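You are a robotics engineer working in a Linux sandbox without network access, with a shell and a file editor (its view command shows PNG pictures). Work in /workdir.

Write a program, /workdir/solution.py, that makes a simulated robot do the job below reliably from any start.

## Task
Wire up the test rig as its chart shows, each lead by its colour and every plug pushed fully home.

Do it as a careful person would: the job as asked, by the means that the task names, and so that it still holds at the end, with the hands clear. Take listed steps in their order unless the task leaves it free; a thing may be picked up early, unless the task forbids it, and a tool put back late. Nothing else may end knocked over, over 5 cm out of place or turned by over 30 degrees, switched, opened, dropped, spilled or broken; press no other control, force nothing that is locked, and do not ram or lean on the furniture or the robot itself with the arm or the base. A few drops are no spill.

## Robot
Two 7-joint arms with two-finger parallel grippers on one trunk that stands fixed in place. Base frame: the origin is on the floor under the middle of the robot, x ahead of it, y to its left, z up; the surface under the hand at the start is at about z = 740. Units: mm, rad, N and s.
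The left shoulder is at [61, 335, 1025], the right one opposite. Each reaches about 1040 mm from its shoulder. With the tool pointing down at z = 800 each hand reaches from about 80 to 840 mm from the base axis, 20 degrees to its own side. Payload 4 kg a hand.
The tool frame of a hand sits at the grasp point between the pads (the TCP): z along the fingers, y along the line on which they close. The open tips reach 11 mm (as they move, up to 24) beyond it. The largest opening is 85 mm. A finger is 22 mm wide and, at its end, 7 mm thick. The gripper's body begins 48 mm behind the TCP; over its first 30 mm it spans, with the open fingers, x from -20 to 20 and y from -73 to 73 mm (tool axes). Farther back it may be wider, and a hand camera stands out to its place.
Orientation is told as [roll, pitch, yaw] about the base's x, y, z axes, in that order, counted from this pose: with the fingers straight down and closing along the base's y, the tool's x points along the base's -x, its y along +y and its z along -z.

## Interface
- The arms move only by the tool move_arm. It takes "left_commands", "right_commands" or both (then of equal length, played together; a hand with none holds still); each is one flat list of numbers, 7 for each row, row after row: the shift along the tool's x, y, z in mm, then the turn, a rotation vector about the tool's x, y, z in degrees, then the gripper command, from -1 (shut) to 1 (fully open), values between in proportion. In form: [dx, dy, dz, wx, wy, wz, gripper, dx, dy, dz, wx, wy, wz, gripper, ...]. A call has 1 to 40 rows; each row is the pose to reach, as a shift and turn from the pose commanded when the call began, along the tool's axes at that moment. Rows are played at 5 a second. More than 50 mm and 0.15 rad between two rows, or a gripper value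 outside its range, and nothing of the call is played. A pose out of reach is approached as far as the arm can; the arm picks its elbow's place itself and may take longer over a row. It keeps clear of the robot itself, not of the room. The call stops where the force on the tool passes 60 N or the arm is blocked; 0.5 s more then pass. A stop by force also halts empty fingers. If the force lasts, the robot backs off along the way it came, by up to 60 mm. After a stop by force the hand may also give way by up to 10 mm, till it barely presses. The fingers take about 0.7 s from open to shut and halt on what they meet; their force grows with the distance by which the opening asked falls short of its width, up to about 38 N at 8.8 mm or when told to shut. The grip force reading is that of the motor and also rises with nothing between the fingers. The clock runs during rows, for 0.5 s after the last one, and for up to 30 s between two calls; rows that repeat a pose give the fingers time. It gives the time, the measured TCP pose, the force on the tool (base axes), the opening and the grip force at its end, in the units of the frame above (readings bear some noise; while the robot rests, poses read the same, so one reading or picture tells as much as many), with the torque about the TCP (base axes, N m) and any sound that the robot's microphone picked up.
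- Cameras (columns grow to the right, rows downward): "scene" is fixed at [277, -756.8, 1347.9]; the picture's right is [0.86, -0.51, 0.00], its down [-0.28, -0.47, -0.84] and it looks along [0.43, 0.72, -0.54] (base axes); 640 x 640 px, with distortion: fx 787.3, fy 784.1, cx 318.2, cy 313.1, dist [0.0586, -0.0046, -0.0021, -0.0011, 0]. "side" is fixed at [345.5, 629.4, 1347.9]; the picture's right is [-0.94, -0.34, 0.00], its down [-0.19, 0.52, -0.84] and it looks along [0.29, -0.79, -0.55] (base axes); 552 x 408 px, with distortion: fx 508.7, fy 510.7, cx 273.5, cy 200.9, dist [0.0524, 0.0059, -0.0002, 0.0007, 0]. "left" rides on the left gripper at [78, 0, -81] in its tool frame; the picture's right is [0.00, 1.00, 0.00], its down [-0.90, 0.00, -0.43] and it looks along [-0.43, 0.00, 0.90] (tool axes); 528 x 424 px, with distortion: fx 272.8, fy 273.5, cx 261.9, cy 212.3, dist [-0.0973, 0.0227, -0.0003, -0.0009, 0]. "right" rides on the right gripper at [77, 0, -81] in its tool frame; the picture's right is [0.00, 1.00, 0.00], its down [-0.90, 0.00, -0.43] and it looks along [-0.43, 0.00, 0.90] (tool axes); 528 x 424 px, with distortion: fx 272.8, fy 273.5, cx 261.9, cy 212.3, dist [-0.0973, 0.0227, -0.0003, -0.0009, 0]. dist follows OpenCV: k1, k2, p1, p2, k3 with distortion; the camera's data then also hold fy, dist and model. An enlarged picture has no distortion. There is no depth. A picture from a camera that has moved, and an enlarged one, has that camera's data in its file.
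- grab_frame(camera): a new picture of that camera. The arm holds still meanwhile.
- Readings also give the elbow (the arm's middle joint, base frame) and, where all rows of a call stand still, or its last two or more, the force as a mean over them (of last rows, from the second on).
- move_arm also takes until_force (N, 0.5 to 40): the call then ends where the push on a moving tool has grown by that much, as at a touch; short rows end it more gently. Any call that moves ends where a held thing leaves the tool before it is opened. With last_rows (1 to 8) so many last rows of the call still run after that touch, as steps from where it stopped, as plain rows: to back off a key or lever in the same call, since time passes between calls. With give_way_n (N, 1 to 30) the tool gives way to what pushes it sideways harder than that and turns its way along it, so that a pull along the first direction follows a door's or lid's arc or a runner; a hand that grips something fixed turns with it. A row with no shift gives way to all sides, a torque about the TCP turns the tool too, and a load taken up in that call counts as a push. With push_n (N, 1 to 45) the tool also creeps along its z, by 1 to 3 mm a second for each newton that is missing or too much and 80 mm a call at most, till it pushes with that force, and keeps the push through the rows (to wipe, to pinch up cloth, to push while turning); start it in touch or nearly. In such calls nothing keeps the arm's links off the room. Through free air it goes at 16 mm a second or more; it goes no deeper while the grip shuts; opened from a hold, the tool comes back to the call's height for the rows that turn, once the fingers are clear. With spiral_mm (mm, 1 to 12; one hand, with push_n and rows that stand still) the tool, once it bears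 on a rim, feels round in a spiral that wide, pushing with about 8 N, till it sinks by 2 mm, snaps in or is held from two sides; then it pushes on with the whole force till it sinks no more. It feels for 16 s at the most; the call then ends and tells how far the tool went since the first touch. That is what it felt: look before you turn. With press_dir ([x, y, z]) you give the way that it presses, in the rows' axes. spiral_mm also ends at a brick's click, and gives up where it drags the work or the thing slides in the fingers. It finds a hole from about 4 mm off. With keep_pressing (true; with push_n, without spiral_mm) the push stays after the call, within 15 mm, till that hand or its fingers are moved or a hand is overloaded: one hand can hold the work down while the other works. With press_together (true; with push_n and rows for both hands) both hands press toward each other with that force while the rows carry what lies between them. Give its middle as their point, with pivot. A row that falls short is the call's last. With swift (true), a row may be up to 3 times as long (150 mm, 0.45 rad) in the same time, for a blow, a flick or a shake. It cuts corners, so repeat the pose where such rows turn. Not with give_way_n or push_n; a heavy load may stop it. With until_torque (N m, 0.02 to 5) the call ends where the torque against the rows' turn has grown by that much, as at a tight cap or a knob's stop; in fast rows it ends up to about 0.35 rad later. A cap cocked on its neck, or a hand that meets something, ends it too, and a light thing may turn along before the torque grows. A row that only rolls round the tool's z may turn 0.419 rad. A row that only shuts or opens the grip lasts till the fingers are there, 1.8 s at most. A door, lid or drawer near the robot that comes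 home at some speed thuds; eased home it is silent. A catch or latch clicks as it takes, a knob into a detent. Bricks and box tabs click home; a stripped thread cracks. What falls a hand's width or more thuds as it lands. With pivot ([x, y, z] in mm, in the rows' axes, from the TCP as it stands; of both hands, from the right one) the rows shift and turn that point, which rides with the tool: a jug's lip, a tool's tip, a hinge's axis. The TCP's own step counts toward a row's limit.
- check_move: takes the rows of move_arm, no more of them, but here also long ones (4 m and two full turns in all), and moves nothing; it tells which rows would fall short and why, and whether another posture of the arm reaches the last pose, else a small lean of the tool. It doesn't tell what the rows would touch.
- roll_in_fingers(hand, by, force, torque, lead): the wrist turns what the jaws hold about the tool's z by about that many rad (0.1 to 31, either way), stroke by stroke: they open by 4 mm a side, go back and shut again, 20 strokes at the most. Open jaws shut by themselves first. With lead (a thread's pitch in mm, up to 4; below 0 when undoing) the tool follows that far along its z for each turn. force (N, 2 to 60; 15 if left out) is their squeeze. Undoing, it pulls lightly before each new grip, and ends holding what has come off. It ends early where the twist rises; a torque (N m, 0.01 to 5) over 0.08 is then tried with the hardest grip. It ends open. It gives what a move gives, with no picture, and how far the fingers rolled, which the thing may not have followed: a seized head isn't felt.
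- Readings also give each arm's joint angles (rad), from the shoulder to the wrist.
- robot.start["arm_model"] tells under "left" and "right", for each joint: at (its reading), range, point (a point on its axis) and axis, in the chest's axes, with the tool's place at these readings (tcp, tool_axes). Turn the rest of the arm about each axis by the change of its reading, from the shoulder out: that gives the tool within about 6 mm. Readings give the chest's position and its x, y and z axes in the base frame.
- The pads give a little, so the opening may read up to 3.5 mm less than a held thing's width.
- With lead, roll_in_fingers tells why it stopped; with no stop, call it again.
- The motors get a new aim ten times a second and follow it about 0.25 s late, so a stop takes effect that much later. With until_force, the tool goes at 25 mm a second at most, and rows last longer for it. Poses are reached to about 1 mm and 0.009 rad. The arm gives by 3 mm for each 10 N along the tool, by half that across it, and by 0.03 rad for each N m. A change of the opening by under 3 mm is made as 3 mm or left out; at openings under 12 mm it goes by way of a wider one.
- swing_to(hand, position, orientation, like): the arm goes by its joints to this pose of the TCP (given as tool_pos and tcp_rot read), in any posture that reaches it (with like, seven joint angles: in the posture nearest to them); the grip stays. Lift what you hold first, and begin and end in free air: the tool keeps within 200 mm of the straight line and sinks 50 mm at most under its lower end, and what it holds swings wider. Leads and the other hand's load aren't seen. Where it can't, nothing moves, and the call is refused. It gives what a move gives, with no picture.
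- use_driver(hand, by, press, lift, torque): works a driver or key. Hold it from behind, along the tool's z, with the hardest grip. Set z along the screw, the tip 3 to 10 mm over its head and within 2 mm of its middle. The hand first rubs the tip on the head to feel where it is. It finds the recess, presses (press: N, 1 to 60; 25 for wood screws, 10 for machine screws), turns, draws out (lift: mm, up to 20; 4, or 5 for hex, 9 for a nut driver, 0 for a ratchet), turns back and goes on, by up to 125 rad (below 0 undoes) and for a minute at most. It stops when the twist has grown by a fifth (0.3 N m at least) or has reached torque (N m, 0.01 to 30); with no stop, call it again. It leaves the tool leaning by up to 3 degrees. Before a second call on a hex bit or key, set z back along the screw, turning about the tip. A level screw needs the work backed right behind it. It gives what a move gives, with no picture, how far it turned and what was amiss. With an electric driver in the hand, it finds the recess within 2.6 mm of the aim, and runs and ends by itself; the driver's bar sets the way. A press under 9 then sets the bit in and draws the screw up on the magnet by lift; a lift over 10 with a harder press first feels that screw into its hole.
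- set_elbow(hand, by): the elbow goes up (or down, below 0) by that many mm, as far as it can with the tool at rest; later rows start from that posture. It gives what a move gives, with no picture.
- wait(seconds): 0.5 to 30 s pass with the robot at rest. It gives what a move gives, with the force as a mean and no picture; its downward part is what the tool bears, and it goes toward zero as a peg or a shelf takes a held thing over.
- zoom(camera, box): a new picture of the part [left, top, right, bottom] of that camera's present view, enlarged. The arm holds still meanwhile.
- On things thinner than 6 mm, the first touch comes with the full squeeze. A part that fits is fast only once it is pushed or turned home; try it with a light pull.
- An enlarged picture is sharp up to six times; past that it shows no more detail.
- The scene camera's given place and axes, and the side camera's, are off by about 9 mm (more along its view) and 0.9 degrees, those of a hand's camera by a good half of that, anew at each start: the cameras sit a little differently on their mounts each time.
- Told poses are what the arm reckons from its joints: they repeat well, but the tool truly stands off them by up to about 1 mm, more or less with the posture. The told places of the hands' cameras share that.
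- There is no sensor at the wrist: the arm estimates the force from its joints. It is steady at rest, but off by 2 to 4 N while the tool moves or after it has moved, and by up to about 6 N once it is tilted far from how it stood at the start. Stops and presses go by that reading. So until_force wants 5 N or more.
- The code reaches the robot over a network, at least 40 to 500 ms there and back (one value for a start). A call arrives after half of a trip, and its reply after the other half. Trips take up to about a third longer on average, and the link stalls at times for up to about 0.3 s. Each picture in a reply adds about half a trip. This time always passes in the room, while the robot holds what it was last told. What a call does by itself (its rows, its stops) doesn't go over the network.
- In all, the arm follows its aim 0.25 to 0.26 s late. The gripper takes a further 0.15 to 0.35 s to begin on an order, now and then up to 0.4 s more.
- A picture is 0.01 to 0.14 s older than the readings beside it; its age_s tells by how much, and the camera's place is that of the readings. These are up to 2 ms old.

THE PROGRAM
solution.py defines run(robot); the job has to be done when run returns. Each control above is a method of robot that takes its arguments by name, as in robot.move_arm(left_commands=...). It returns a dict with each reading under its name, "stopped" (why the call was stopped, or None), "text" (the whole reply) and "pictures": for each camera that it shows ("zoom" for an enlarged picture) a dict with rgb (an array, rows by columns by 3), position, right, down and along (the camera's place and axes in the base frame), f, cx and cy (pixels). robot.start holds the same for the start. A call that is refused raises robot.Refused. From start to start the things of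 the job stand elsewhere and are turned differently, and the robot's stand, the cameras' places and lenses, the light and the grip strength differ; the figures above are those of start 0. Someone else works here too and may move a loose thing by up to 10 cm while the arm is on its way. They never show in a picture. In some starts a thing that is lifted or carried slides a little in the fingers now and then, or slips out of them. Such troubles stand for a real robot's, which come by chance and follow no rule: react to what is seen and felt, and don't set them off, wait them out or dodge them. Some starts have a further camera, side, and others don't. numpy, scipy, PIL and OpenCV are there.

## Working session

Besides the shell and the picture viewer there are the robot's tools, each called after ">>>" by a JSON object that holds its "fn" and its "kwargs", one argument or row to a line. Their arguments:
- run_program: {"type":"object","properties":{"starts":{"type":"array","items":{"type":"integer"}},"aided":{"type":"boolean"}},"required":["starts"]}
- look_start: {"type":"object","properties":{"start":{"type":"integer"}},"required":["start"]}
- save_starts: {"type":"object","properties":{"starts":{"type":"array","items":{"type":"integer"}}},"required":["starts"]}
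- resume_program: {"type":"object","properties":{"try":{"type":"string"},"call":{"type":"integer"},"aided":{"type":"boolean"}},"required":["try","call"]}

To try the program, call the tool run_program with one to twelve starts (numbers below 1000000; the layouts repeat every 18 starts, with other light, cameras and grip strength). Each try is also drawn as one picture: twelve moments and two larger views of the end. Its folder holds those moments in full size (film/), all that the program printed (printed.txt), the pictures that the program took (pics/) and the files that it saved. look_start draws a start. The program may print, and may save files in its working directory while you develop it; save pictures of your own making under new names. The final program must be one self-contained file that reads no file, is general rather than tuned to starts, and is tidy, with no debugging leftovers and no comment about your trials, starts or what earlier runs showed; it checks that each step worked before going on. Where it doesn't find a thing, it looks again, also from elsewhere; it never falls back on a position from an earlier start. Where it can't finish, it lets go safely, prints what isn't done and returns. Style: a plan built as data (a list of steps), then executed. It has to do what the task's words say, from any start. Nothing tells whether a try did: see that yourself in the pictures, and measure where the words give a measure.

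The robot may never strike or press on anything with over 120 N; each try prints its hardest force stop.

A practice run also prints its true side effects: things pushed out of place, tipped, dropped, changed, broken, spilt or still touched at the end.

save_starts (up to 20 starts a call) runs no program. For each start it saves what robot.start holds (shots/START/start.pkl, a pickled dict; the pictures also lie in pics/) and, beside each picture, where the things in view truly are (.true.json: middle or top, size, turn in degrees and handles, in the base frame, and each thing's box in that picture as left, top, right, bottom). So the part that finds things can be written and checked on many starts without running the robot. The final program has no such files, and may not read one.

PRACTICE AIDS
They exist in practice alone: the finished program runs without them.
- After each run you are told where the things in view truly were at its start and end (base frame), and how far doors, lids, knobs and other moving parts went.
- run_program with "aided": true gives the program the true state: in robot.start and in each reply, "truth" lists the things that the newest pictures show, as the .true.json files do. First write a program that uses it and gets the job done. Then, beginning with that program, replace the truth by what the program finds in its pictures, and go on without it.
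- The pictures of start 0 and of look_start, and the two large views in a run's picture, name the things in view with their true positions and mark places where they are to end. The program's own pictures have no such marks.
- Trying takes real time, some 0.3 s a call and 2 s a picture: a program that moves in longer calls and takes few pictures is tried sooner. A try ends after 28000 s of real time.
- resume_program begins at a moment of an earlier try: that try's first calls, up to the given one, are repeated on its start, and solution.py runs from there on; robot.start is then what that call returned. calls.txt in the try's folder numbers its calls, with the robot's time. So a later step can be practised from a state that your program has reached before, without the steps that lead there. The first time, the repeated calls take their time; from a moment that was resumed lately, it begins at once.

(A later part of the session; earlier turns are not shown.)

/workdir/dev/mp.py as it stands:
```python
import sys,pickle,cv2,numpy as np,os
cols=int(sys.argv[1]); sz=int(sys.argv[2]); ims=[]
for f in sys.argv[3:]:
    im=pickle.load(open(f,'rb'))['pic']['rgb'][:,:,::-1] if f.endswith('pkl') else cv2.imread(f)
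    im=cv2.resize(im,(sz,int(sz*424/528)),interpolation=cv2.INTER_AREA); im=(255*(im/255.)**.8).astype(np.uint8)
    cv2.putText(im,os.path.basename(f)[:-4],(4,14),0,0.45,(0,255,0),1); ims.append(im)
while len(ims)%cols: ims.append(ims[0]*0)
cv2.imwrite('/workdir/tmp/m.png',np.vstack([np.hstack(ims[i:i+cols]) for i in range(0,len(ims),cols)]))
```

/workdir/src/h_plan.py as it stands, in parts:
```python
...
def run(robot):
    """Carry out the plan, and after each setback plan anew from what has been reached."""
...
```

View /workdir/tmp/m.png

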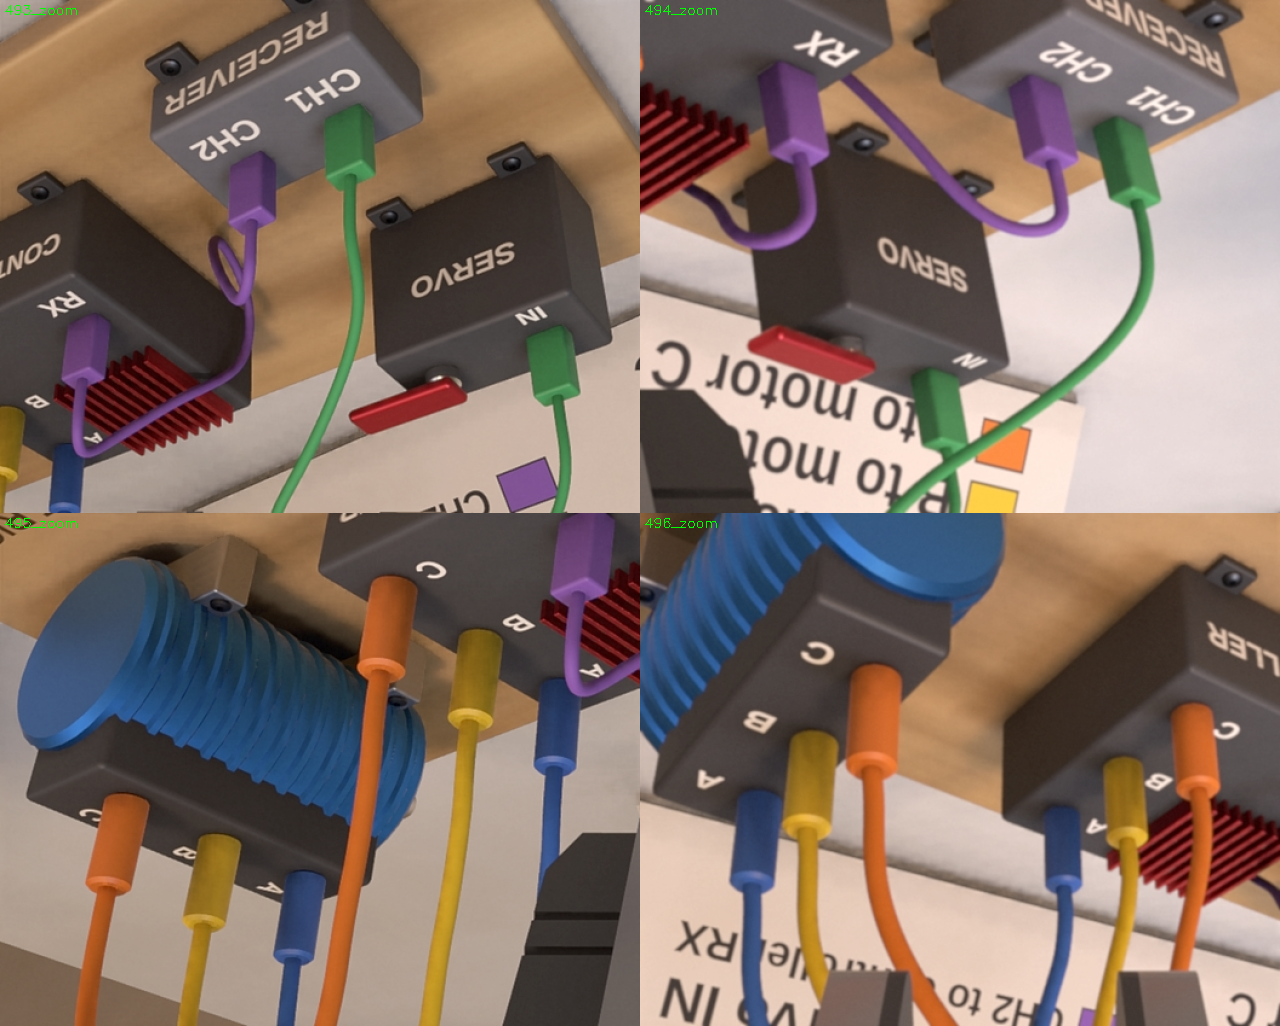

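>>> {"fn": "run_program", "kwargs": {
  "starts": [72012,72103,72194,72285,72376,72467,83028,83119,83210,83301,83392,83483]
}}

```text
start 72012: the program ran to its end; ended at 537 s after 472 calls; force stops 0; side effects: none; picture: runs/053_start72012/film.png
truly, at the start (base frame, mm): blue lead middle [721.0, -309.0, 743.0]; blue plug middle [679.0, -243.0, 745.0], turned 18.0 degrees; blue plug middle [719.0, -231.0, 745.0], turned 18.0 degrees; yellow lead middle [503.0, -171.0, 743.0]; yellow plug middle [477.0, -97.0, 745.0], turned 4.0 degrees; yellow plug middle [519.0, -94.0, 745.0], turned 4.0 degrees; orange lead middle [502.0, -307.0, 743.0]; orange plug middle [505.0, -229.0, 748.0], turned -18.0 degrees; orange plug middle [547.0, -241.0, 745.0], turned -20.0 degrees; green lead middle [780.0, 302.0, 742.0]; green plug middle [756.0, 232.0, 743.0], turned -2.0 degrees; green plug middle [798.0, 230.0, 743.0], turned -2.0 degrees; purple lead middle [512.0, 300.0, 742.0]; purple plug middle [499.0, 227.0, 743.0], turned 6.0 degrees; purple plug middle [541.0, 232.0, 743.0], turned 6.0 degrees
truly, at the end (base frame, mm): blue lead middle [644.0, -32.0, 880.0]; blue plug middle [643.0, -84.0, 823.0], turned 17.0 degrees; blue plug middle [643.0, 5.0, 794.0], turned 58.0 degrees; yellow lead middle [615.0, -32.0, 880.0]; yellow plug middle [615.0, -84.0, 824.0], turned 11.0 degrees; yellow plug middle [615.0, 5.0, 793.0], turned 63.0 degrees; orange lead middle [588.0, -32.0, 880.0]; orange plug middle [587.0, -84.0, 824.0], turned 9.0 degrees; orange plug middle [587.0, 5.0, 793.0], turned 56.0 degrees; green lead middle [629.0, 140.0, 850.0]; green plug middle [655.0, 172.0, 808.0], turned -90.0 degrees; green plug middle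 [580.0, 156.0, 778.0], turned -89.0 degrees; purple lead middle [614.0, 107.0, 843.0]; purple plug middle [580.0, 126.0, 778.0], turned -91.0 degrees; purple plug middle [593.0, 59.0, 794.0], turned -91.0 degrees; motor heatsink middle [510.0, 550.0, 749.0], turned -90.0 degrees
blue: motor A to controller A
yellow: motor B to controller B
orange: motor C to controller C
purple: controller RX to receiver CH2
green: receiver CH1 to servo IN
setback: stopped in row 7 (left hand): the held thing left the tool; the commanded pose is now the measured one
done: all leads are plugged in as the chart shows

start 72103: the program ran to its end; ended at 570 s after 486 calls; force stops 0; side effects: none; picture: runs/053_start72103/film.png
truly, at the start (base frame, mm): blue lead middle [804.0, -363.0, 743.0]; blue plug middle [779.0, -289.0, 745.0], turned 3.0 degrees; blue plug middle [821.0, -287.0, 745.0], turned 4.0 degrees; yellow lead middle [717.0, -407.0, 743.0]; yellow plug middle [698.0, -331.0, 745.0], turned -2.0 degrees; yellow plug middle [740.0, -333.0, 745.0], turned -1.0 degrees; orange lead middle [623.0, -260.0, 755.0]; orange plug middle [575.0, -204.0, 746.0], turned 29.0 degrees; orange plug middle [611.0, -183.0, 746.0], turned 29.0 degrees; green lead middle [797.0, 219.0, 742.0]; green plug middle [743.0, 167.0, 743.0], turned -29.0 degrees; green plug middle [780.0, 146.0, 743.0], turned -29.0 degrees; purple lead middle [575.0, 140.0, 742.0]; purple plug middle [583.0, 66.0, 743.0], turned 22.0 degrees; purple plug middle [620.0, 82.0, 743.0], turned 21.0 degrees
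truly, at the end (base frame, mm): blue lead middle [745.0, -131.0, 880.0]; blue plug middle [743.0, -183.0, 824.0], turned 17.0 degrees; blue plug middle [743.0, -95.0, 793.0], turned 56.0 degrees; yellow lead middle [715.0, -131.0, 880.0]; yellow plug middle [715.0, -184.0, 823.0], turned 10.0 degrees; yellow plug middle [715.0, -95.0, 794.0], turned 56.0 degrees; orange lead middle [672.0, -131.0, 878.0]; orange plug middle [687.0, -184.0, 824.0], turned -6.0 degrees; orange plug middle [687.0, -95.0, 794.0], turned 77.0 degrees; green lead middle [726.0, 40.0, 851.0]; green plug middle [755.0, 72.0, 808.0], turned -90.0 degrees; green plug middle [680.0, 56.0, 778.0], turned -90.0 degrees; purple lead middle [711.0, 5.0, 845.0]; purple plug middle [680.0, 26.0, 778.0], turned -90.0 degrees; purple plug middle [693.0, -41.0, 794.0], turned -90.0 degrees; motor heatsink middle [610.0, 450.0, 749.0], turned -90.0 degrees
blue: motor A to controller A
yellow: motor B to controller B
orange: motor C to controller C
purple: controller RX to receiver CH2
green: receiver CH1 to servo IN
setback: the orange plug sits badly in the left hand
setback: the fingers did not get the orange plug
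done: all leads are plugged in as the chart shows

start 72194: the program ran to its end; ended at 603 s after 417 calls; force stops 0; side effects: none; picture: runs/053_start72194/film.png
truly, at the start (base frame, mm): blue lead middle [743.0, -455.0, 743.0]; blue plug middle [713.0, -383.0, 745.0], turned 7.0 degrees; blue plug middle [755.0, -378.0, 745.0], turned 7.0 degrees; yellow lead middle [617.0, -448.0, 743.0]; yellow plug middle [614.0, -370.0, 745.0], turned -14.0 degrees; yellow plug middle [655.0, -380.0, 745.0], turned -14.0 degrees; orange lead middle [440.0, -334.0, 743.0]; orange plug middle [396.0, -269.0, 745.0], turned 18.0 degrees; orange plug middle [436.0, -255.0, 745.0], turned 18.0 degrees; green lead middle [735.0, 127.0, 742.0]; green plug middle [679.0, 79.0, 743.0], turned -32.0 degrees; green plug middle [715.0, 56.0, 743.0], turned -32.0 degrees; purple lead middle [445.0, 74.0, 742.0]; purple plug middle [461.0, 1.0, 743.0], turned 28.0 degrees; purple plug middle [498.0, 21.0, 743.0], turned 28.0 degrees; motor heatsink middle [510.0, 400.0, 749.0], turned -90.0 degrees
truly, at the end (base frame, mm): blue lead middle [645.0, -182.0, 880.0]; blue plug middle [643.0, -234.0, 824.0], turned 16.0 degrees; blue plug middle [643.0, -145.0, 793.0], turned 57.0 degrees; yellow lead middle [617.0, -182.0, 880.0]; yellow plug middle [615.0, -234.0, 824.0], turned 9.0 degrees; yellow plug middle [615.0, -145.0, 794.0], turned 57.0 degrees; orange lead middle [589.0, -182.0, 880.0]; orange plug middle [587.0, -234.0, 824.0], turned 16.0 degrees; orange plug middle [587.0, -145.0, 793.0], turned 57.0 degrees; green lead middle [627.0, -10.0, 850.0]; green plug middle [655.0, 22.0, 808.0], turned -91.0 degrees; green plug middle [580.0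, 6.0, 778.0], turned -90.0 degrees; purple lead middle [612.0, -44.0, 845.0]; purple plug middle [580.0, -24.0, 778.0], turned -89.0 degrees; purple plug middle [593.0, -91.0, 794.0], turned -91.0 degrees; car wheel middle [690.0, 371.0, 774.0], turned -90.0 degrees
blue: motor A to controller A
yellow: motor B to controller B
orange: motor C to controller C
purple: controller RX to receiver CH2
green: receiver CH1 to servo IN
done: all leads are plugged in as the chart shows

start 72285: the program ran to its end; ended at 458 s after 431 calls; force stops 0; side effects: none; picture: runs/053_start72285/film.png
truly, at the start (base frame, mm): blue lead middle [749.0, -351.0, 743.0]; blue plug middle [721.0, -278.0, 745.0], turned 5.0 degrees; blue plug middle [763.0, -274.0, 745.0], turned 5.0 degrees; yellow lead middle [629.0, -308.0, 743.0]; yellow plug middle [639.0, -230.0, 745.0], turned -23.0 degrees; yellow plug middle [678.0, -246.0, 745.0], turned -22.0 degrees; orange lead middle [484.0, -258.0, 743.0]; orange plug middle [480.0, -180.0, 745.0], turned -13.0 degrees; orange plug middle [521.0, -189.0, 745.0], turned -13.0 degrees; green lead middle [750.0, 272.0, 742.0]; green plug middle [724.0, 203.0, 743.0], turned -4.0 degrees; green plug middle [766.0, 200.0, 743.0], turned -4.0 degrees; purple lead middle [586.0, 307.0, 742.0]; purple plug middle [547.0, 244.0, 743.0], turned -16.0 degrees; purple plug middle [588.0, 232.0, 743.0], turned -16.0 degrees
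truly, at the end (base frame, mm): blue lead middle [694.0, -81.0, 880.0]; blue plug middle [693.0, -134.0, 824.0], turned 17.0 degrees; blue plug middle [693.0, -45.0, 793.0], turned 56.0 degrees; yellow lead middle [667.0, -81.0, 880.0]; yellow plug middle [665.0, -134.0, 824.0], turned 15.0 degrees; yellow plug middle [665.0, -45.0, 794.0], turned 57.0 degrees; orange lead middle [639.0, -81.0, 880.0]; orange plug middle [637.0, -134.0, 824.0], turned 9.0 degrees; orange plug middle [637.0, -45.0, 793.0], turned 56.0 degrees; green lead middle [676.0, 91.0, 852.0]; green plug middle [705.0, 122.0, 808.0], turned -91.0 degrees; green plug middle [630.0, 106.0, 778.0], turned -89.0 degrees; purple lead middle [660.0, 56.0, 846.0]; purple plug middle [630.0, 76.0, 778.0], turned -89.0 degrees; purple plug middle [643.0, 9.0, 794.0], turned -90.0 degrees; motor heatsink middle [560.0, 500.0, 749.0], turned -90.0 degrees
blue: motor A to controller A
yellow: motor B to controller B
orange: motor C to controller C
purple: controller RX to receiver CH2
green: receiver CH1 to servo IN
done: all leads are plugged in as the chart shows

start 72376: the program ran to its end; ended at 524 s after 449 calls; force stops 0; side effects: none; picture: runs/053_start72376/film.png
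truly, at the start (base frame, mm): blue lead middle [726.0, -289.0, 743.0]; blue plug middle [676.0, -229.0, 745.0], turned 24.0 degrees; blue plug middle [715.0, -212.0, 745.0], turned 24.0 degrees; yellow lead middle [588.0, -308.0, 743.0]; yellow plug middle [596.0, -230.0, 745.0], turned -22.0 degrees; yellow plug middle [635.0, -245.0, 745.0], turned -21.0 degrees; orange lead middle [552.0, -245.0, 743.0]; orange plug middle [521.0, -177.0, 745.0], turned 17.0 degrees; orange plug middle [561.0, -165.0, 745.0], turned 17.0 degrees; green lead middle [779.0, 229.0, 742.0]; green plug middle [759.0, 158.0, 743.0], turned 1.0 degrees; green plug middle [801.0, 159.0, 743.0], turned 1.0 degrees; purple lead middle [574.0, 367.0, 742.0]; purple plug middle [587.0, 294.0, 743.0], turned 26.0 degrees; purple plug middle [625.0, 312.0, 743.0], turned 26.0 degrees
truly, at the end (base frame, mm): blue lead middle [645.0, -31.0, 880.0]; blue plug middle [643.0, -84.0, 824.0], turned 17.0 degrees; blue plug middle [643.0, 5.0, 793.0], turned 56.0 degrees; yellow lead middle [616.0, -31.0, 880.0]; yellow plug middle [615.0, -84.0, 824.0], turned 14.0 degrees; yellow plug middle [615.0, 5.0, 794.0], turned 55.0 degrees; orange lead middle [579.0, -36.0, 879.0]; orange plug middle [587.0, -84.0, 824.0], turned 15.0 degrees; orange plug middle [587.0, 5.0, 793.0], turned 56.0 degrees; green lead middle [628.0, 142.0, 851.0]; green plug middle [655.0, 172.0, 808.0], turned -91.0 degrees; green plug middle [580.0, 156.0, 778.0], turned -89.0 degrees; purple lead middle [612.0, 107.0, 845.0]; purple plug middle [580.0, 126.0, 778.0], turned -90.0 degrees; purple plug middle [593.0, 59.0, 794.0], turned -91.0 degrees; motor heatsink middle [510.0, 550.0, 749.0], turned -90.0 degrees
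blue: motor A to controller A
yellow: motor B to controller B
orange: motor C to controller C
purple: controller RX to receiver CH2
green: receiver CH1 to servo IN
setback: stopped in row 6 (left hand): the held thing left the tool; the commanded pose is now the measured one
done: all leads are plugged in as the chart shows

start 72467: the program ran to its end; ended at 616 s after 425 calls; force stops 0; side effects: none; picture: runs/053_start72467/film.png
truly, at the start (base frame, mm): blue lead middle [721.0, -294.0, 743.0]; blue plug middle [694.0, -221.0, 745.0], turned 5.0 degrees; blue plug middle [735.0, -217.0, 745.0], turned 5.0 degrees; yellow lead middle [579.0, -260.0, 743.0]; yellow plug middle [588.0, -182.0, 745.0], turned -22.0 degrees; yellow plug middle [627.0, -198.0, 745.0], turned -22.0 degrees; orange lead middle [417.0, -235.0, 743.0]; orange plug middle [443.0, -161.0, 745.0], turned -35.0 degrees; orange plug middle [478.0, -185.0, 745.0], turned -35.0 degrees; green lead middle [637.0, 304.0, 742.0]; green plug middle [614.0, 234.0, 743.0], turned -1.0 degrees; green plug middle [656.0, 233.0, 743.0], turned -1.0 degrees; purple lead middle [512.0, 327.0, 742.0]; purple plug middle [510.0, 253.0, 743.0], turned 14.0 degrees; purple plug middle [551.0, 264.0, 743.0], turned 14.0 degrees
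truly, at the end (base frame, mm): blue lead middle [645.0, -31.0, 880.0]; blue plug middle [643.0, -84.0, 823.0], turned 16.0 degrees; blue plug middle [643.0, 5.0, 794.0], turned 60.0 degrees; yellow lead middle [615.0, -31.0, 880.0]; yellow plug middle [615.0, -84.0, 824.0], turned 9.0 degrees; yellow plug middle [615.0, 5.0, 794.0], turned 56.0 degrees; orange lead middle [590.0, -32.0, 880.0]; orange plug middle [587.0, -84.0, 824.0], turned 14.0 degrees; orange plug middle [587.0, 5.0, 794.0], turned 54.0 degrees; green lead middle [627.0, 140.0, 850.0]; green plug middle [655.0, 172.0, 808.0], turned -91.0 degrees; green plug middle [580.0, 156.0, 778.0], turned -90.0 degrees; purple lead middle [612.0, 107.0, 845.0]; purple plug middle [580.0, 126.0, 778.0], turned -90.0 degrees; purple plug middle [593.0, 59.0, 794.0], turned -90.0 degrees; motor heatsink middle [510.0, 550.0, 749.0], turned -90.0 degrees
blue: motor A to controller A
yellow: motor B to controller B
orange: motor C to controller C
purple: controller RX to receiver CH2
green: receiver CH1 to servo IN
done: all leads are plugged in as the chart shows

start 83028: the program ran to its end; ended at 665 s after 442 calls; force stops 0; side effects: none; picture: runs/053_start83028/film.png
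truly, at the start (base frame, mm): blue lead middle [721.0, -309.0, 743.0]; blue plug middle [679.0, -243.0, 745.0], turned 18.0 degrees; blue plug middle [719.0, -230.0, 745.0], turned 18.0 degrees; yellow lead middle [503.0, -171.0, 743.0]; yellow plug middle [477.0, -97.0, 745.0], turned 4.0 degrees; yellow plug middle [519.0, -94.0, 745.0], turned 4.0 degrees; orange lead middle [502.0, -306.0, 743.0]; orange plug middle [505.0, -229.0, 748.0], turned -18.0 degrees; orange plug middle [547.0, -241.0, 745.0], turned -20.0 degrees; green lead middle [780.0, 302.0, 742.0]; green plug middle [756.0, 232.0, 743.0], turned -2.0 degrees; green plug middle [798.0, 231.0, 743.0], turned -2.0 degrees; purple lead middle [512.0, 300.0, 742.0]; purple plug middle [499.0, 228.0, 743.0], turned 6.0 degrees; purple plug middle [541.0, 232.0, 743.0], turned 6.0 degrees
truly, at the end (base frame, mm): blue lead middle [644.0, -31.0, 880.0]; blue plug middle [643.0, -84.0, 824.0], turned 15.0 degrees; blue plug middle [643.0, 5.0, 794.0], turned 59.0 degrees; yellow lead middle [613.0, -32.0, 880.0]; yellow plug middle [615.0, -84.0, 823.0], turned 3.0 degrees; yellow plug middle [615.0, 5.0, 793.0], turned 53.0 degrees; orange lead middle [589.0, -31.0, 880.0]; orange plug middle [587.0, -84.0, 824.0], turned 5.0 degrees; orange plug middle [587.0, 5.0, 794.0], turned 54.0 degrees; green lead middle [626.0, 142.0, 852.0]; green plug middle [655.0, 172.0, 808.0], turned -89.0 degrees; green plug middle [580.0, 156.0, 778.0], turned -90.0 degrees; purple lead middle [610.0, 107.0, 846.0]; purple plug middle [580.0, 126.0, 778.0], turned -89.0 degrees; purple plug middle [593.0, 59.0, 794.0], turned -89.0 degrees; motor heatsink middle [510.0, 550.0, 749.0], turned -90.0 degrees
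blue: motor A to controller A
yellow: motor B to controller B
orange: motor C to controller C
purple: controller RX to receiver CH2
green: receiver CH1 to servo IN
setback: a plug of the green lead has slipped from the fingers
done: all leads are plugged in as the chart shows

start 83119: the program ran to its end; ended at 615 s after 467 calls; force stops 0; side effects: none; picture: runs/053_start83119/film.png
truly, at the start (base frame, mm): blue lead middle [804.0, -363.0, 743.0]; blue plug middle [779.0, -289.0, 745.0], turned 3.0 degrees; blue plug middle [821.0, -287.0, 745.0], turned 4.0 degrees; yellow lead middle [717.0, -407.0, 743.0]; yellow plug middle [698.0, -331.0, 745.0], turned -2.0 degrees; yellow plug middle [740.0, -333.0, 745.0], turned -1.0 degrees; orange lead middle [623.0, -260.0, 755.0]; orange plug middle [575.0, -204.0, 746.0], turned 29.0 degrees; orange plug middle [611.0, -183.0, 746.0], turned 29.0 degrees; green lead middle [797.0, 219.0, 742.0]; green plug middle [743.0, 167.0, 743.0], turned -29.0 degrees; green plug middle [780.0, 146.0, 743.0], turned -29.0 degrees; purple lead middle [575.0, 140.0, 742.0]; purple plug middle [583.0, 66.0, 743.0], turned 22.0 degrees; purple plug middle [620.0, 82.0, 743.0], turned 21.0 degrees
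truly, at the end (base frame, mm): blue lead middle [745.0, -131.0, 880.0]; blue plug middle [743.0, -184.0, 823.0], turned 11.0 degrees; blue plug middle [743.0, -95.0, 794.0], turned 62.0 degrees; yellow lead middle [715.0, -131.0, 880.0]; yellow plug middle [715.0, -184.0, 823.0], turned 6.0 degrees; yellow plug middle [715.0, -95.0, 793.0], turned 59.0 degrees; orange lead middle [672.0, -131.0, 878.0]; orange plug middle [687.0, -184.0, 823.0], turned -9.0 degrees; orange plug middle [687.0, -95.0, 794.0], turned 79.0 degrees; green lead middle [727.0, 39.0, 851.0]; green plug middle [755.0, 72.0, 808.0], turned -91.0 degrees; green plug middle [680.0, 56.0, 778.0], turned -90.0 degrees; purple lead middle [711.0, 6.0, 845.0]; purple plug middle [680.0, 26.0, 778.0], turned -90.0 degrees; purple plug middle [693.0, -41.0, 794.0], turned -91.0 degrees; car motor middle [592.0, 525.0, 762.0], turned -90.0 degrees
blue: motor A to controller A
yellow: motor B to controller B
orange: motor C to controller C
purple: controller RX to receiver CH2
green: receiver CH1 to servo IN
setback: the orange plug sits badly in the left hand
setback: the fingers did not get the orange plug
done: all leads are plugged in as the chart shows

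start 83210: the program ran to its end; ended at 624 s after 447 calls; force stops 0; side effects: none; picture: runs/053_start83210/film.png
truly, at the start (base frame, mm): blue lead middle [743.0, -455.0, 743.0]; blue plug middle [713.0, -383.0, 745.0], turned 7.0 degrees; blue plug middle [755.0, -378.0, 745.0], turned 7.0 degrees; yellow lead middle [617.0, -448.0, 743.0]; yellow plug middle [614.0, -370.0, 745.0], turned -14.0 degrees; yellow plug middle [655.0, -380.0, 745.0], turned -14.0 degrees; orange lead middle [440.0, -334.0, 743.0]; orange plug middle [396.0, -269.0, 745.0], turned 18.0 degrees; orange plug middle [436.0, -255.0, 745.0], turned 18.0 degrees; green lead middle [735.0, 127.0, 742.0]; green plug middle [679.0, 79.0, 743.0], turned -32.0 degrees; green plug middle [715.0, 56.0, 743.0], turned -32.0 degrees; purple lead middle [445.0, 74.0, 742.0]; purple plug middle [461.0, 1.0, 743.0], turned 28.0 degrees; purple plug middle [498.0, 21.0, 743.0], turned 28.0 degrees; wiring chart middle [874.0, -109.0, 873.0], turned -89.0 degrees
truly, at the end (base frame, mm): blue lead middle [644.0, -181.0, 880.0]; blue plug middle [643.0, -234.0, 823.0], turned 10.0 degrees; blue plug middle [643.0, -145.0, 794.0], turned 58.0 degrees; yellow lead middle [620.0, -182.0, 880.0]; yellow plug middle [615.0, -234.0, 824.0], turned 11.0 degrees; yellow plug middle [615.0, -145.0, 793.0], turned 55.0 degrees; orange lead middle [589.0, -181.0, 880.0]; orange plug middle [587.0, -234.0, 824.0], turned 5.0 degrees; orange plug middle [587.0, -145.0, 794.0], turned 52.0 degrees; green lead middle [625.0, -9.0, 852.0]; green plug middle [655.0, 22.0, 808.0], turned -90.0 degrees; green plug middle [580.0, 6.0, 778.0], turned -89.0 degrees; purple lead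 middle [610.0, -42.0, 846.0]; purple plug middle [580.0, -24.0, 778.0], turned -90.0 degrees; purple plug middle [593.0, -90.0, 794.0], turned -90.0 degrees; motor heatsink middle [510.0, 400.0, 749.0], turned -90.0 degrees
blue: motor A to controller A
yellow: motor B to controller B
orange: motor C to controller C
purple: controller RX to receiver CH2
green: receiver CH1 to servo IN
setback: stopped in row 4 (left hand): the held thing left the tool; the commanded pose is now the measured one
done: all leads are plugged in as the chart shows

start 83301: the program ran to its end; ended at 591 s after 494 calls; force stops 0; side effects: none; picture: runs/053_start83301/film.png
truly, at the start (base frame, mm): blue lead middle [749.0, -351.0, 743.0]; blue plug middle [721.0, -278.0, 745.0], turned 5.0 degrees; blue plug middle [763.0, -274.0, 745.0], turned 5.0 degrees; yellow lead middle [629.0, -308.0, 743.0]; yellow plug middle [639.0, -230.0, 745.0], turned -23.0 degrees; yellow plug middle [678.0, -246.0, 745.0], turned -22.0 degrees; orange lead middle [484.0, -258.0, 743.0]; orange plug middle [480.0, -180.0, 745.0], turned -13.0 degrees; orange plug middle [521.0, -189.0, 745.0], turned -13.0 degrees; green lead middle [750.0, 272.0, 742.0]; green plug middle [724.0, 203.0, 743.0], turned -4.0 degrees; green plug middle [766.0, 200.0, 743.0], turned -4.0 degrees; purple lead middle [586.0, 307.0, 742.0]; purple plug middle [547.0, 244.0, 743.0], turned -16.0 degrees; purple plug middle [588.0, 232.0, 743.0], turned -16.0 degrees; motor heatsink middle [560.0, 500.0, 749.0], turned -90.0 degrees
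truly, at the end (base frame, mm): blue lead middle [696.0, -81.0, 880.0]; blue plug middle [693.0, -133.0, 824.0], turned 16.0 degrees; blue plug middle [693.0, -45.0, 793.0], turned 59.0 degrees; yellow lead middle [667.0, -82.0, 880.0]; yellow plug middle [665.0, -134.0, 823.0], turned 19.0 degrees; yellow plug middle [665.0, -45.0, 794.0], turned 59.0 degrees; orange lead middle [638.0, -82.0, 880.0]; orange plug middle [637.0, -134.0, 824.0], turned 5.0 degrees; orange plug middle [637.0, -45.0, 793.0], turned 56.0 degrees; green lead middle [678.0, 90.0, 849.0]; green plug middle [705.0, 122.0, 808.0], turned -90.0 degrees; green plug middle [630.0, 106.0, 778.0], turned -89.0 degrees; purple lead middle [661.0, 59.0, 844.0]; purple plug middle [630.0, 76.0, 778.0], turned -90.0 degrees; purple plug middle [643.0, 9.0, 794.0], turned -91.0 degrees; motor heatsink middle [560.0, 500.0, 749.0], turned -90.0 degrees
blue: motor A to controller A
yellow: motor B to controller B
orange: motor C to controller C
purple: controller RX to receiver CH2
green: receiver CH1 to servo IN
setback: no purple plug hangs in sight
setback: no purple plug hangs in sight
setback: no purple plug hangs in sight
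done: all leads are plugged in as the chart shows

start 83392: the program ran to its end; ended at 598 s after 457 calls; force stops 0; side effects: none; picture: runs/053_start83392/film.png
truly, at the start (base frame, mm): blue lead middle [726.0, -289.0, 743.0]; blue plug middle [676.0, -229.0, 745.0], turned 24.0 degrees; blue plug middle [715.0, -212.0, 745.0], turned 24.0 degrees; yellow lead middle [588.0, -308.0, 743.0]; yellow plug middle [596.0, -230.0, 745.0], turned -22.0 degrees; yellow plug middle [635.0, -245.0, 745.0], turned -21.0 degrees; orange lead middle [552.0, -245.0, 743.0]; orange plug middle [521.0, -177.0, 745.0], turned 17.0 degrees; orange plug middle [561.0, -165.0, 745.0], turned 17.0 degrees; green lead middle [779.0, 229.0, 742.0]; green plug middle [759.0, 158.0, 743.0], turned 1.0 degrees; green plug middle [801.0, 159.0, 743.0], turned 1.0 degrees; purple lead middle [574.0, 367.0, 742.0]; purple plug middle [587.0, 294.0, 743.0], turned 26.0 degrees; purple plug middle [625.0, 312.0, 743.0], turned 26.0 degrees
truly, at the end (base frame, mm): blue lead middle [645.0, -31.0, 880.0]; blue plug middle [643.0, -84.0, 824.0], turned 17.0 degrees; blue plug middle [643.0, 5.0, 793.0], turned 59.0 degrees; yellow lead middle [617.0, -31.0, 880.0]; yellow plug middle [615.0, -84.0, 824.0], turned 18.0 degrees; yellow plug middle [615.0, 5.0, 794.0], turned 59.0 degrees; orange lead middle [578.0, -36.0, 879.0]; orange plug middle [587.0, -84.0, 824.0], turned 16.0 degrees; orange plug middle [587.0, 5.0, 794.0], turned 58.0 degrees; green lead middle [628.0, 141.0, 850.0]; green plug middle [655.0, 173.0, 808.0], turned -91.0 degrees; green plug middle [580.0, 156.0, 778.0], turned -90.0 degrees; purple lead middle [611.0, 107.0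, 845.0]; purple plug middle [580.0, 126.0, 778.0], turned -89.0 degrees; purple plug middle [593.0, 59.0, 794.0], turned -90.0 degrees; motor heatsink middle [510.0, 550.0, 749.0], turned -90.0 degrees
blue: motor A to controller A
yellow: motor B to controller B
orange: motor C to controller C
purple: controller RX to receiver CH2
green: receiver CH1 to servo IN
done: all leads are plugged in as the chart shows

start 83483: the program ran to its end; ended at 531 s after 421 calls; force stops 0; side effects: none; picture: runs/053_start83483/film.png
truly, at the start (base frame, mm): blue lead middle [721.0, -294.0, 743.0]; blue plug middle [694.0, -221.0, 745.0], turned 5.0 degrees; blue plug middle [735.0, -217.0, 745.0], turned 5.0 degrees; yellow lead middle [579.0, -260.0, 743.0]; yellow plug middle [588.0, -182.0, 745.0], turned -22.0 degrees; yellow plug middle [627.0, -198.0, 745.0], turned -22.0 degrees; orange lead middle [417.0, -235.0, 743.0]; orange plug middle [443.0, -161.0, 745.0], turned -35.0 degrees; orange plug middle [478.0, -185.0, 745.0], turned -35.0 degrees; green lead middle [637.0, 304.0, 742.0]; green plug middle [614.0, 234.0, 743.0], turned -1.0 degrees; green plug middle [656.0, 233.0, 743.0], turned -1.0 degrees; purple lead middle [512.0, 327.0, 742.0]; purple plug middle [510.0, 253.0, 743.0], turned 14.0 degrees; purple plug middle [551.0, 264.0, 743.0], turned 14.0 degrees
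truly, at the end (base frame, mm): blue lead middle [645.0, -31.0, 880.0]; blue plug middle [643.0, -84.0, 823.0], turned 19.0 degrees; blue plug middle [643.0, 5.0, 793.0], turned 59.0 degrees; yellow lead middle [616.0, -31.0, 880.0]; yellow plug middle [615.0, -84.0, 824.0], turned 17.0 degrees; yellow plug middle [615.0, 5.0, 793.0], turned 58.0 degrees; orange lead middle [588.0, -31.0, 880.0]; orange plug middle [587.0, -84.0, 824.0], turned 9.0 degrees; orange plug middle [587.0, 5.0, 794.0], turned 54.0 degrees; green lead middle [627.0, 140.0, 850.0]; green plug middle [655.0, 173.0, 808.0], turned -89.0 degrees; green plug middle [580.0, 156.0, 778.0], turned -89.0 degrees; purple lead middle [616.0, 107.0, 841.0]; purple plug middle [580.0, 126.0, 778.0], turned -90.0 degrees; purple plug middle [593.0, 59.0, 794.0], turned -90.0 degrees; motor heatsink middle [510.0, 550.0, 749.0], turned -90.0 degrees
blue: motor A to controller A
yellow: motor B to controller B
orange: motor C to controller C
purple: controller RX to receiver CH2
green: receiver CH1 to servo IN
done: all leads are plugged in as the chart shows
```

View /workdir/runs/053_start83301/film.png

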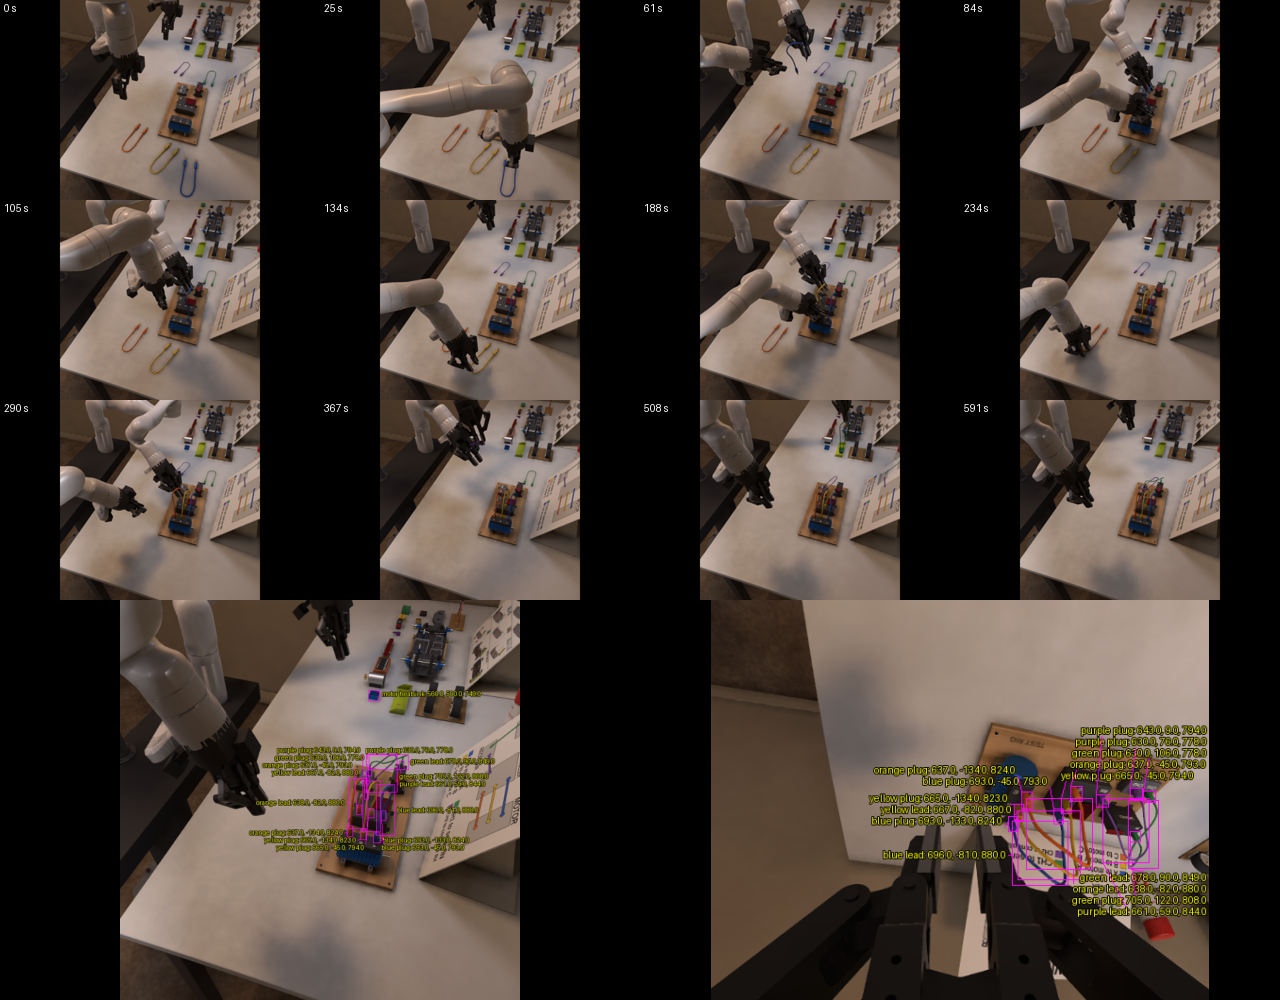

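```bash
cd /workdir; ls runs/053_start83301/pics/*.png | xargs -n1 basename | tr '\n' ' '; echo; ls runs/053_start72103/pics/*.png | xargs -n1 basename | tr '\n' ' '; echo; grep -n -A45 "pick_up orange" runs/049_start3001/log.txt | cut -c1-220 | head -60
```

```text
000_left.png 000_right.png 000_scene.png 000_side.png 005_left.png 006_right.png 008_zoom.png 009_zoom.png 012_zoom.png 013_zoom.png 015_zoom.png 016_zoom.png 019_zoom.png 020_zoom.png 022_left.png 023_right.png 026_zoom.png 029_zoom.png 041_zoom.png 044_zoom.png 048_zoom.png 051_zoom.png 061_zoom.png 064_zoom.png 070_zoom.png 071_zoom.png 072_zoom.png 073_zoom.png 076_zoom.png 079_zoom.png 080_zoom.png 095_zoom.png 096_zoom.png 120_zoom.png 121_zoom.png 143_zoom.png 147_zoom.png 158_zoom.png 162_zoom.png 171_zoom.png 174_zoom.png 180_zoom.png 181_zoom.png 182_zoom.png 183_zoom.png 185_zoom.png 189_zoom.png 190_zoom.png 214_zoom.png 215_zoom.png 239_zoom.png 242_zoom.png 252_zoom.png 256_zoom.png 264_zoom.png 267_zoom.png 273_zoom.png 274_zoom.png 275_zoom.png 276_zoom.png 278_zoom.png 281_zoom.png 282_zoom.png 303_zoom.png 304_zoom.png 322_zoom.png 325_zoom.png 335_zoom.png 338_zoom.png 347_zoom.png 349_zoom.png 351_zoom.png 354_zoom.png 356_zoom.png 358_zoom.png 362_zoom.png 364_zoom.png 366_zoom.png 369_left.png 370_right.png 379_zoom.png 384_zoom.png 395_zoom.png 398_zoom.png 407_zoom.png 410_zoom.png 415_zoom.png 416_zoom.png 417_zoom.png 418_zoom.png 420_zoom.png 423_zoom.png 424_zoom.png 444_zoom.png 445_zoom.png 461_zoom.png 464_zoom.png 474_zoom.png 477_zoom.png 485_zoom.png 488_zoom.png 494_zoom.png 495_zoom.png 496_zoom.png 497_zoom.png 499_zoom.png 502_zoom.png 503_zoom.png 521_zoom.png 522_zoom.png 524_zoom.png 525_zoom.png 538_zoom.png 539_zoom.png 540_zoom.png 541_zoom.png 
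000_left.png 000_right.png 000_scene.png 000_side.png 006_left.png 007_right.png 010_zoom.png 011_zoom.png 013_zoom.png 014_zoom.png 017_zoom.png 018_zoom.png 020_zoom.png 021_zoom.png 025_left.png 026_right.png 029_zoom.png 032_zoom.png 044_zoom.png 047_zoom.png 050_zoom.png 061_zoom.png 064_zoom.png 070_zoom.png 071_zoom.png 072_zoom.png 073_zoom.png 075_zoom.png 079_zoom.png 080_zoom.png 108_zoom.png 109_zoom.png 131_zoom.png 135_zoom.png 146_zoom.png 149_zoom.png 152_zoom.png 161_zoom.png 165_zoom.png 168_zoom.png 173_zoom.png 174_zoom.png 175_zoom.png 176_zoom.png 179_zoom.png 182_zoom.png 183_zoom.png 204_zoom.png 205_zoom.png 229_zoom.png 232_zoom.png 234_zoom.png 238_zoom.png 248_zoom.png 251_zoom.png 260_zoom.png 263_zoom.png 268_zoom.png 269_zoom.png 275_zoom.png 278_zoom.png 281_zoom.png 290_zoom.png 293_zoom.png 299_zoom.png 300_zoom.png 301_zoom.png 302_zoom.png 304_zoom.png 308_zoom.png 309_zoom.png 333_zoom.png 334_zoom.png 356_zoom.png 359_zoom.png 369_zoom.png 372_zoom.png 381_zoom.png 384_zoom.png 389_zoom.png 390_zoom.png 391_zoom.png 392_zoom.png 395_zoom.png 398_zoom.png 399_zoom.png 420_zoom.png 421_zoom.png 440_zoom.png 445_zoom.png 454_zoom.png 457_zoom.png 466_zoom.png 469_zoom.png 474_zoom.png 475_zoom.png 476_zoom.png 477_zoom.png 479_zoom.png 483_zoom.png 484_zoom.png 503_zoom.png 504_zoom.png 506_zoom.png 507_zoom.png 528_zoom.png 529_zoom.png 530_zoom.png 531_zoom.png 
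103:[211 s c180 p42] pick_up orange [] w 17.3 16.9
104-    line 286 z [744. 744. 744. 744. 756. 771. 770. 764. 752. 746.] grips [(0, 'r', 33, 0), (5, 'r', 33, 0), (6, 'r', 17, 6)]
105-    cord shift [1.5 0.5 0. ] at [ 635.5 -290.9  762.9]
106-    grip right 0 -> 3.6 corner [ 641.8 -303.1  760.7]
107-    margins [((0.33, 6), 1211), ((0.32, 7), 1099)]
108-[233 s c194 p46] take_first orange [] w 24.1 3.6
109-    p47 plugs [(array([ 7.8, 36.8, 21.4]), 'tilt', array([ 10. , -13.7,  54.4]), 'yaw 0', 'err', None), (array([ -5.7, -17. ,   5. ]), 'tilt', array([ 7.8, -4.2, 56.3]), 'yaw -8', 'err', None)] true 
110-    choice  tool z [ 62.7 -38.7 -67.6] yaw -45
111-    p48 plugs [(array([-4. , -1.6,  1.4]), 'tilt', array([14.9, -9.9, 54.1]), 'yaw 11', 'err', None)] true 
112-    choice  tool z [ 33.8 -45.1 -82.6] yaw -65
113-    p49 plugs [(array([-0.1,  0.1,  0.6]), 'tilt', array([21.2, -4.8, 52.7]), 'yaw -15', 'err', None)] true 
114-    choice  tool z [ 32.3 -47.4 -81.9] yaw -65
115-    grip left 0 -> 10.4 corner [ 584.3   20.6 1040.4]
116-    grip right 26.0 -> 26.3 corner [ 544.3   -9.6 1141.4]
117-    margins [((0.1, 7), 1166), ((0.41, 7), 1285)]
118-[248 s c205 p49] take_second orange [] w 10.4 26.3
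119-    p50 plugs [(array([  0.9,  15.7, -19.3]), 'tilt', array([-12.9,  -4.4,  55.3]), 'yaw 5', 'err', None), (array([47.9, -8.2, 57.7]), 'tilt', array([-11.1,   0. ,  55.9]), 'yaw 1', 'err', None)] true 
120-    choice  tool z [ 48.5  69.7 -52.7] yaw 52
121-    p51 plugs [(array([-0.9, -0.3, -0.3]), 'tilt', array([-12.9,  -6.6,  55.1]), 'yaw 5', 'err', None)] true 
122-    choice  tool z [ 49.   70.4 -51.4] yaw 52
123-    grip right 0 -> 10.1 corner [510.8 -24.  939.4]
124-    margins [((0.48, 4), 1113), ((0.21, 4), 1146)]
125-[258 s c212 p51] measure_plugs orange [] w 10.4 10.1
126-    held left corner [-2.7 -0.9  8.1] lean 56.5 agree ['61/86', '63/78'] err None
127-    held right corner [1.9 0.6 6.6] lean 46.0 agree ['57/68', '45/64'] err None
128-    margins [((0.38, 4), 1101), ((0.58, 4), 1270)]
129-[260 s c217 p55] plug_in orange ['right'] w 10.4 10.1
130-    ring left [array([0.8, 0.3])]
131-    ring right []
132-    held right corner [ 4.4  0.9 10.8] lean 47.4 agree ['62/75', '73/93'] err None
133-    ring left [array([0.7, 0.3])]
134-    ring right [array([-0.4,  0.2])]
135-    held right corner [ 4.3  0.1 10.9] lean 47.4 agree ['63/76', '69/79'] err None
136-      ! c240 ['heard: snap']
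137-        tip [ 0.3  1.  -8.8] rot [ 0.  -0.1  0.1] F [-0.8 -4.5 11.3] cmd [-1.7  1.1 -6.6] 10.1
138-        tip [  0.    0.8 -13.2] rot [ 0.1 -0.   0.1] F [ 0.  -0.1  0.5] cmd [-2.4  1.4 -7. ] 10.1
139-    pressed True 14
140-    grip right 16.8 -> 16.9 corner [ 690.8 -180.5  829.8]
141-    margins [((0.6, 5), 1027), ((0.38, 7), 1122)]
142-[284 s c244 p60] plug_in orange ['left'] w 10.4 16.9
143-    ring left [array([0.6, 0.5])]
144-    ring right [array([ 0.4, -0.4])]
145-    held left corner [-1.9 -0.2  8.3] lean 55.7 agree ['52/65', '44/57'] err None
146-      ! c264 ['heard: snap']
147-        tip [ 1.  -0.  -9.5] rot [-0.2 -0.3 -0.1] F [-1.4  0.  14.3] cmd [  0.1   2.  -10.1] 10.4
148-        tip [  0.1  -0.1 -13.9] rot [-0.2 -0.1  0.1] F [1.7 0.2 1.1] cmd [  0.3   2.6 -10.5] 10.4
```

```bash
cd /workdir/runs/053_start83301/pics && python3 - <<'E'
import subprocess
fs=['runs/053_start83301/pics/%s'%f for f in '335_zoom.png 338_zoom.png 347_zoom.png 349_zoom.png 351_zoom.png 354_zoom.png 356_zoom.png 358_zoom.png 362_zoom.png 364_zoom.png 366_zoom.png 369_left.png 370_right.png 379_zoom.png 384_zoom.png 395_zoom.png'.split()]
subprocess.run(['python3','dev/mp.py','4','400']+fs,cwd='/workdir')
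import shutil; shutil.copy('/workdir/tmp/m.png','/workdir/tmp/m1.png')
fs=['runs/053_start72103/pics/%s_zoom.png'%f for f in '229 238 248 251 260 263 268 269 275 278 281 290 293 299 300 301'.split()]
subprocess.run(['python3','dev/mp.py','4','400']+fs,cwd='/workdir')
E
```

```text
(no output)
```

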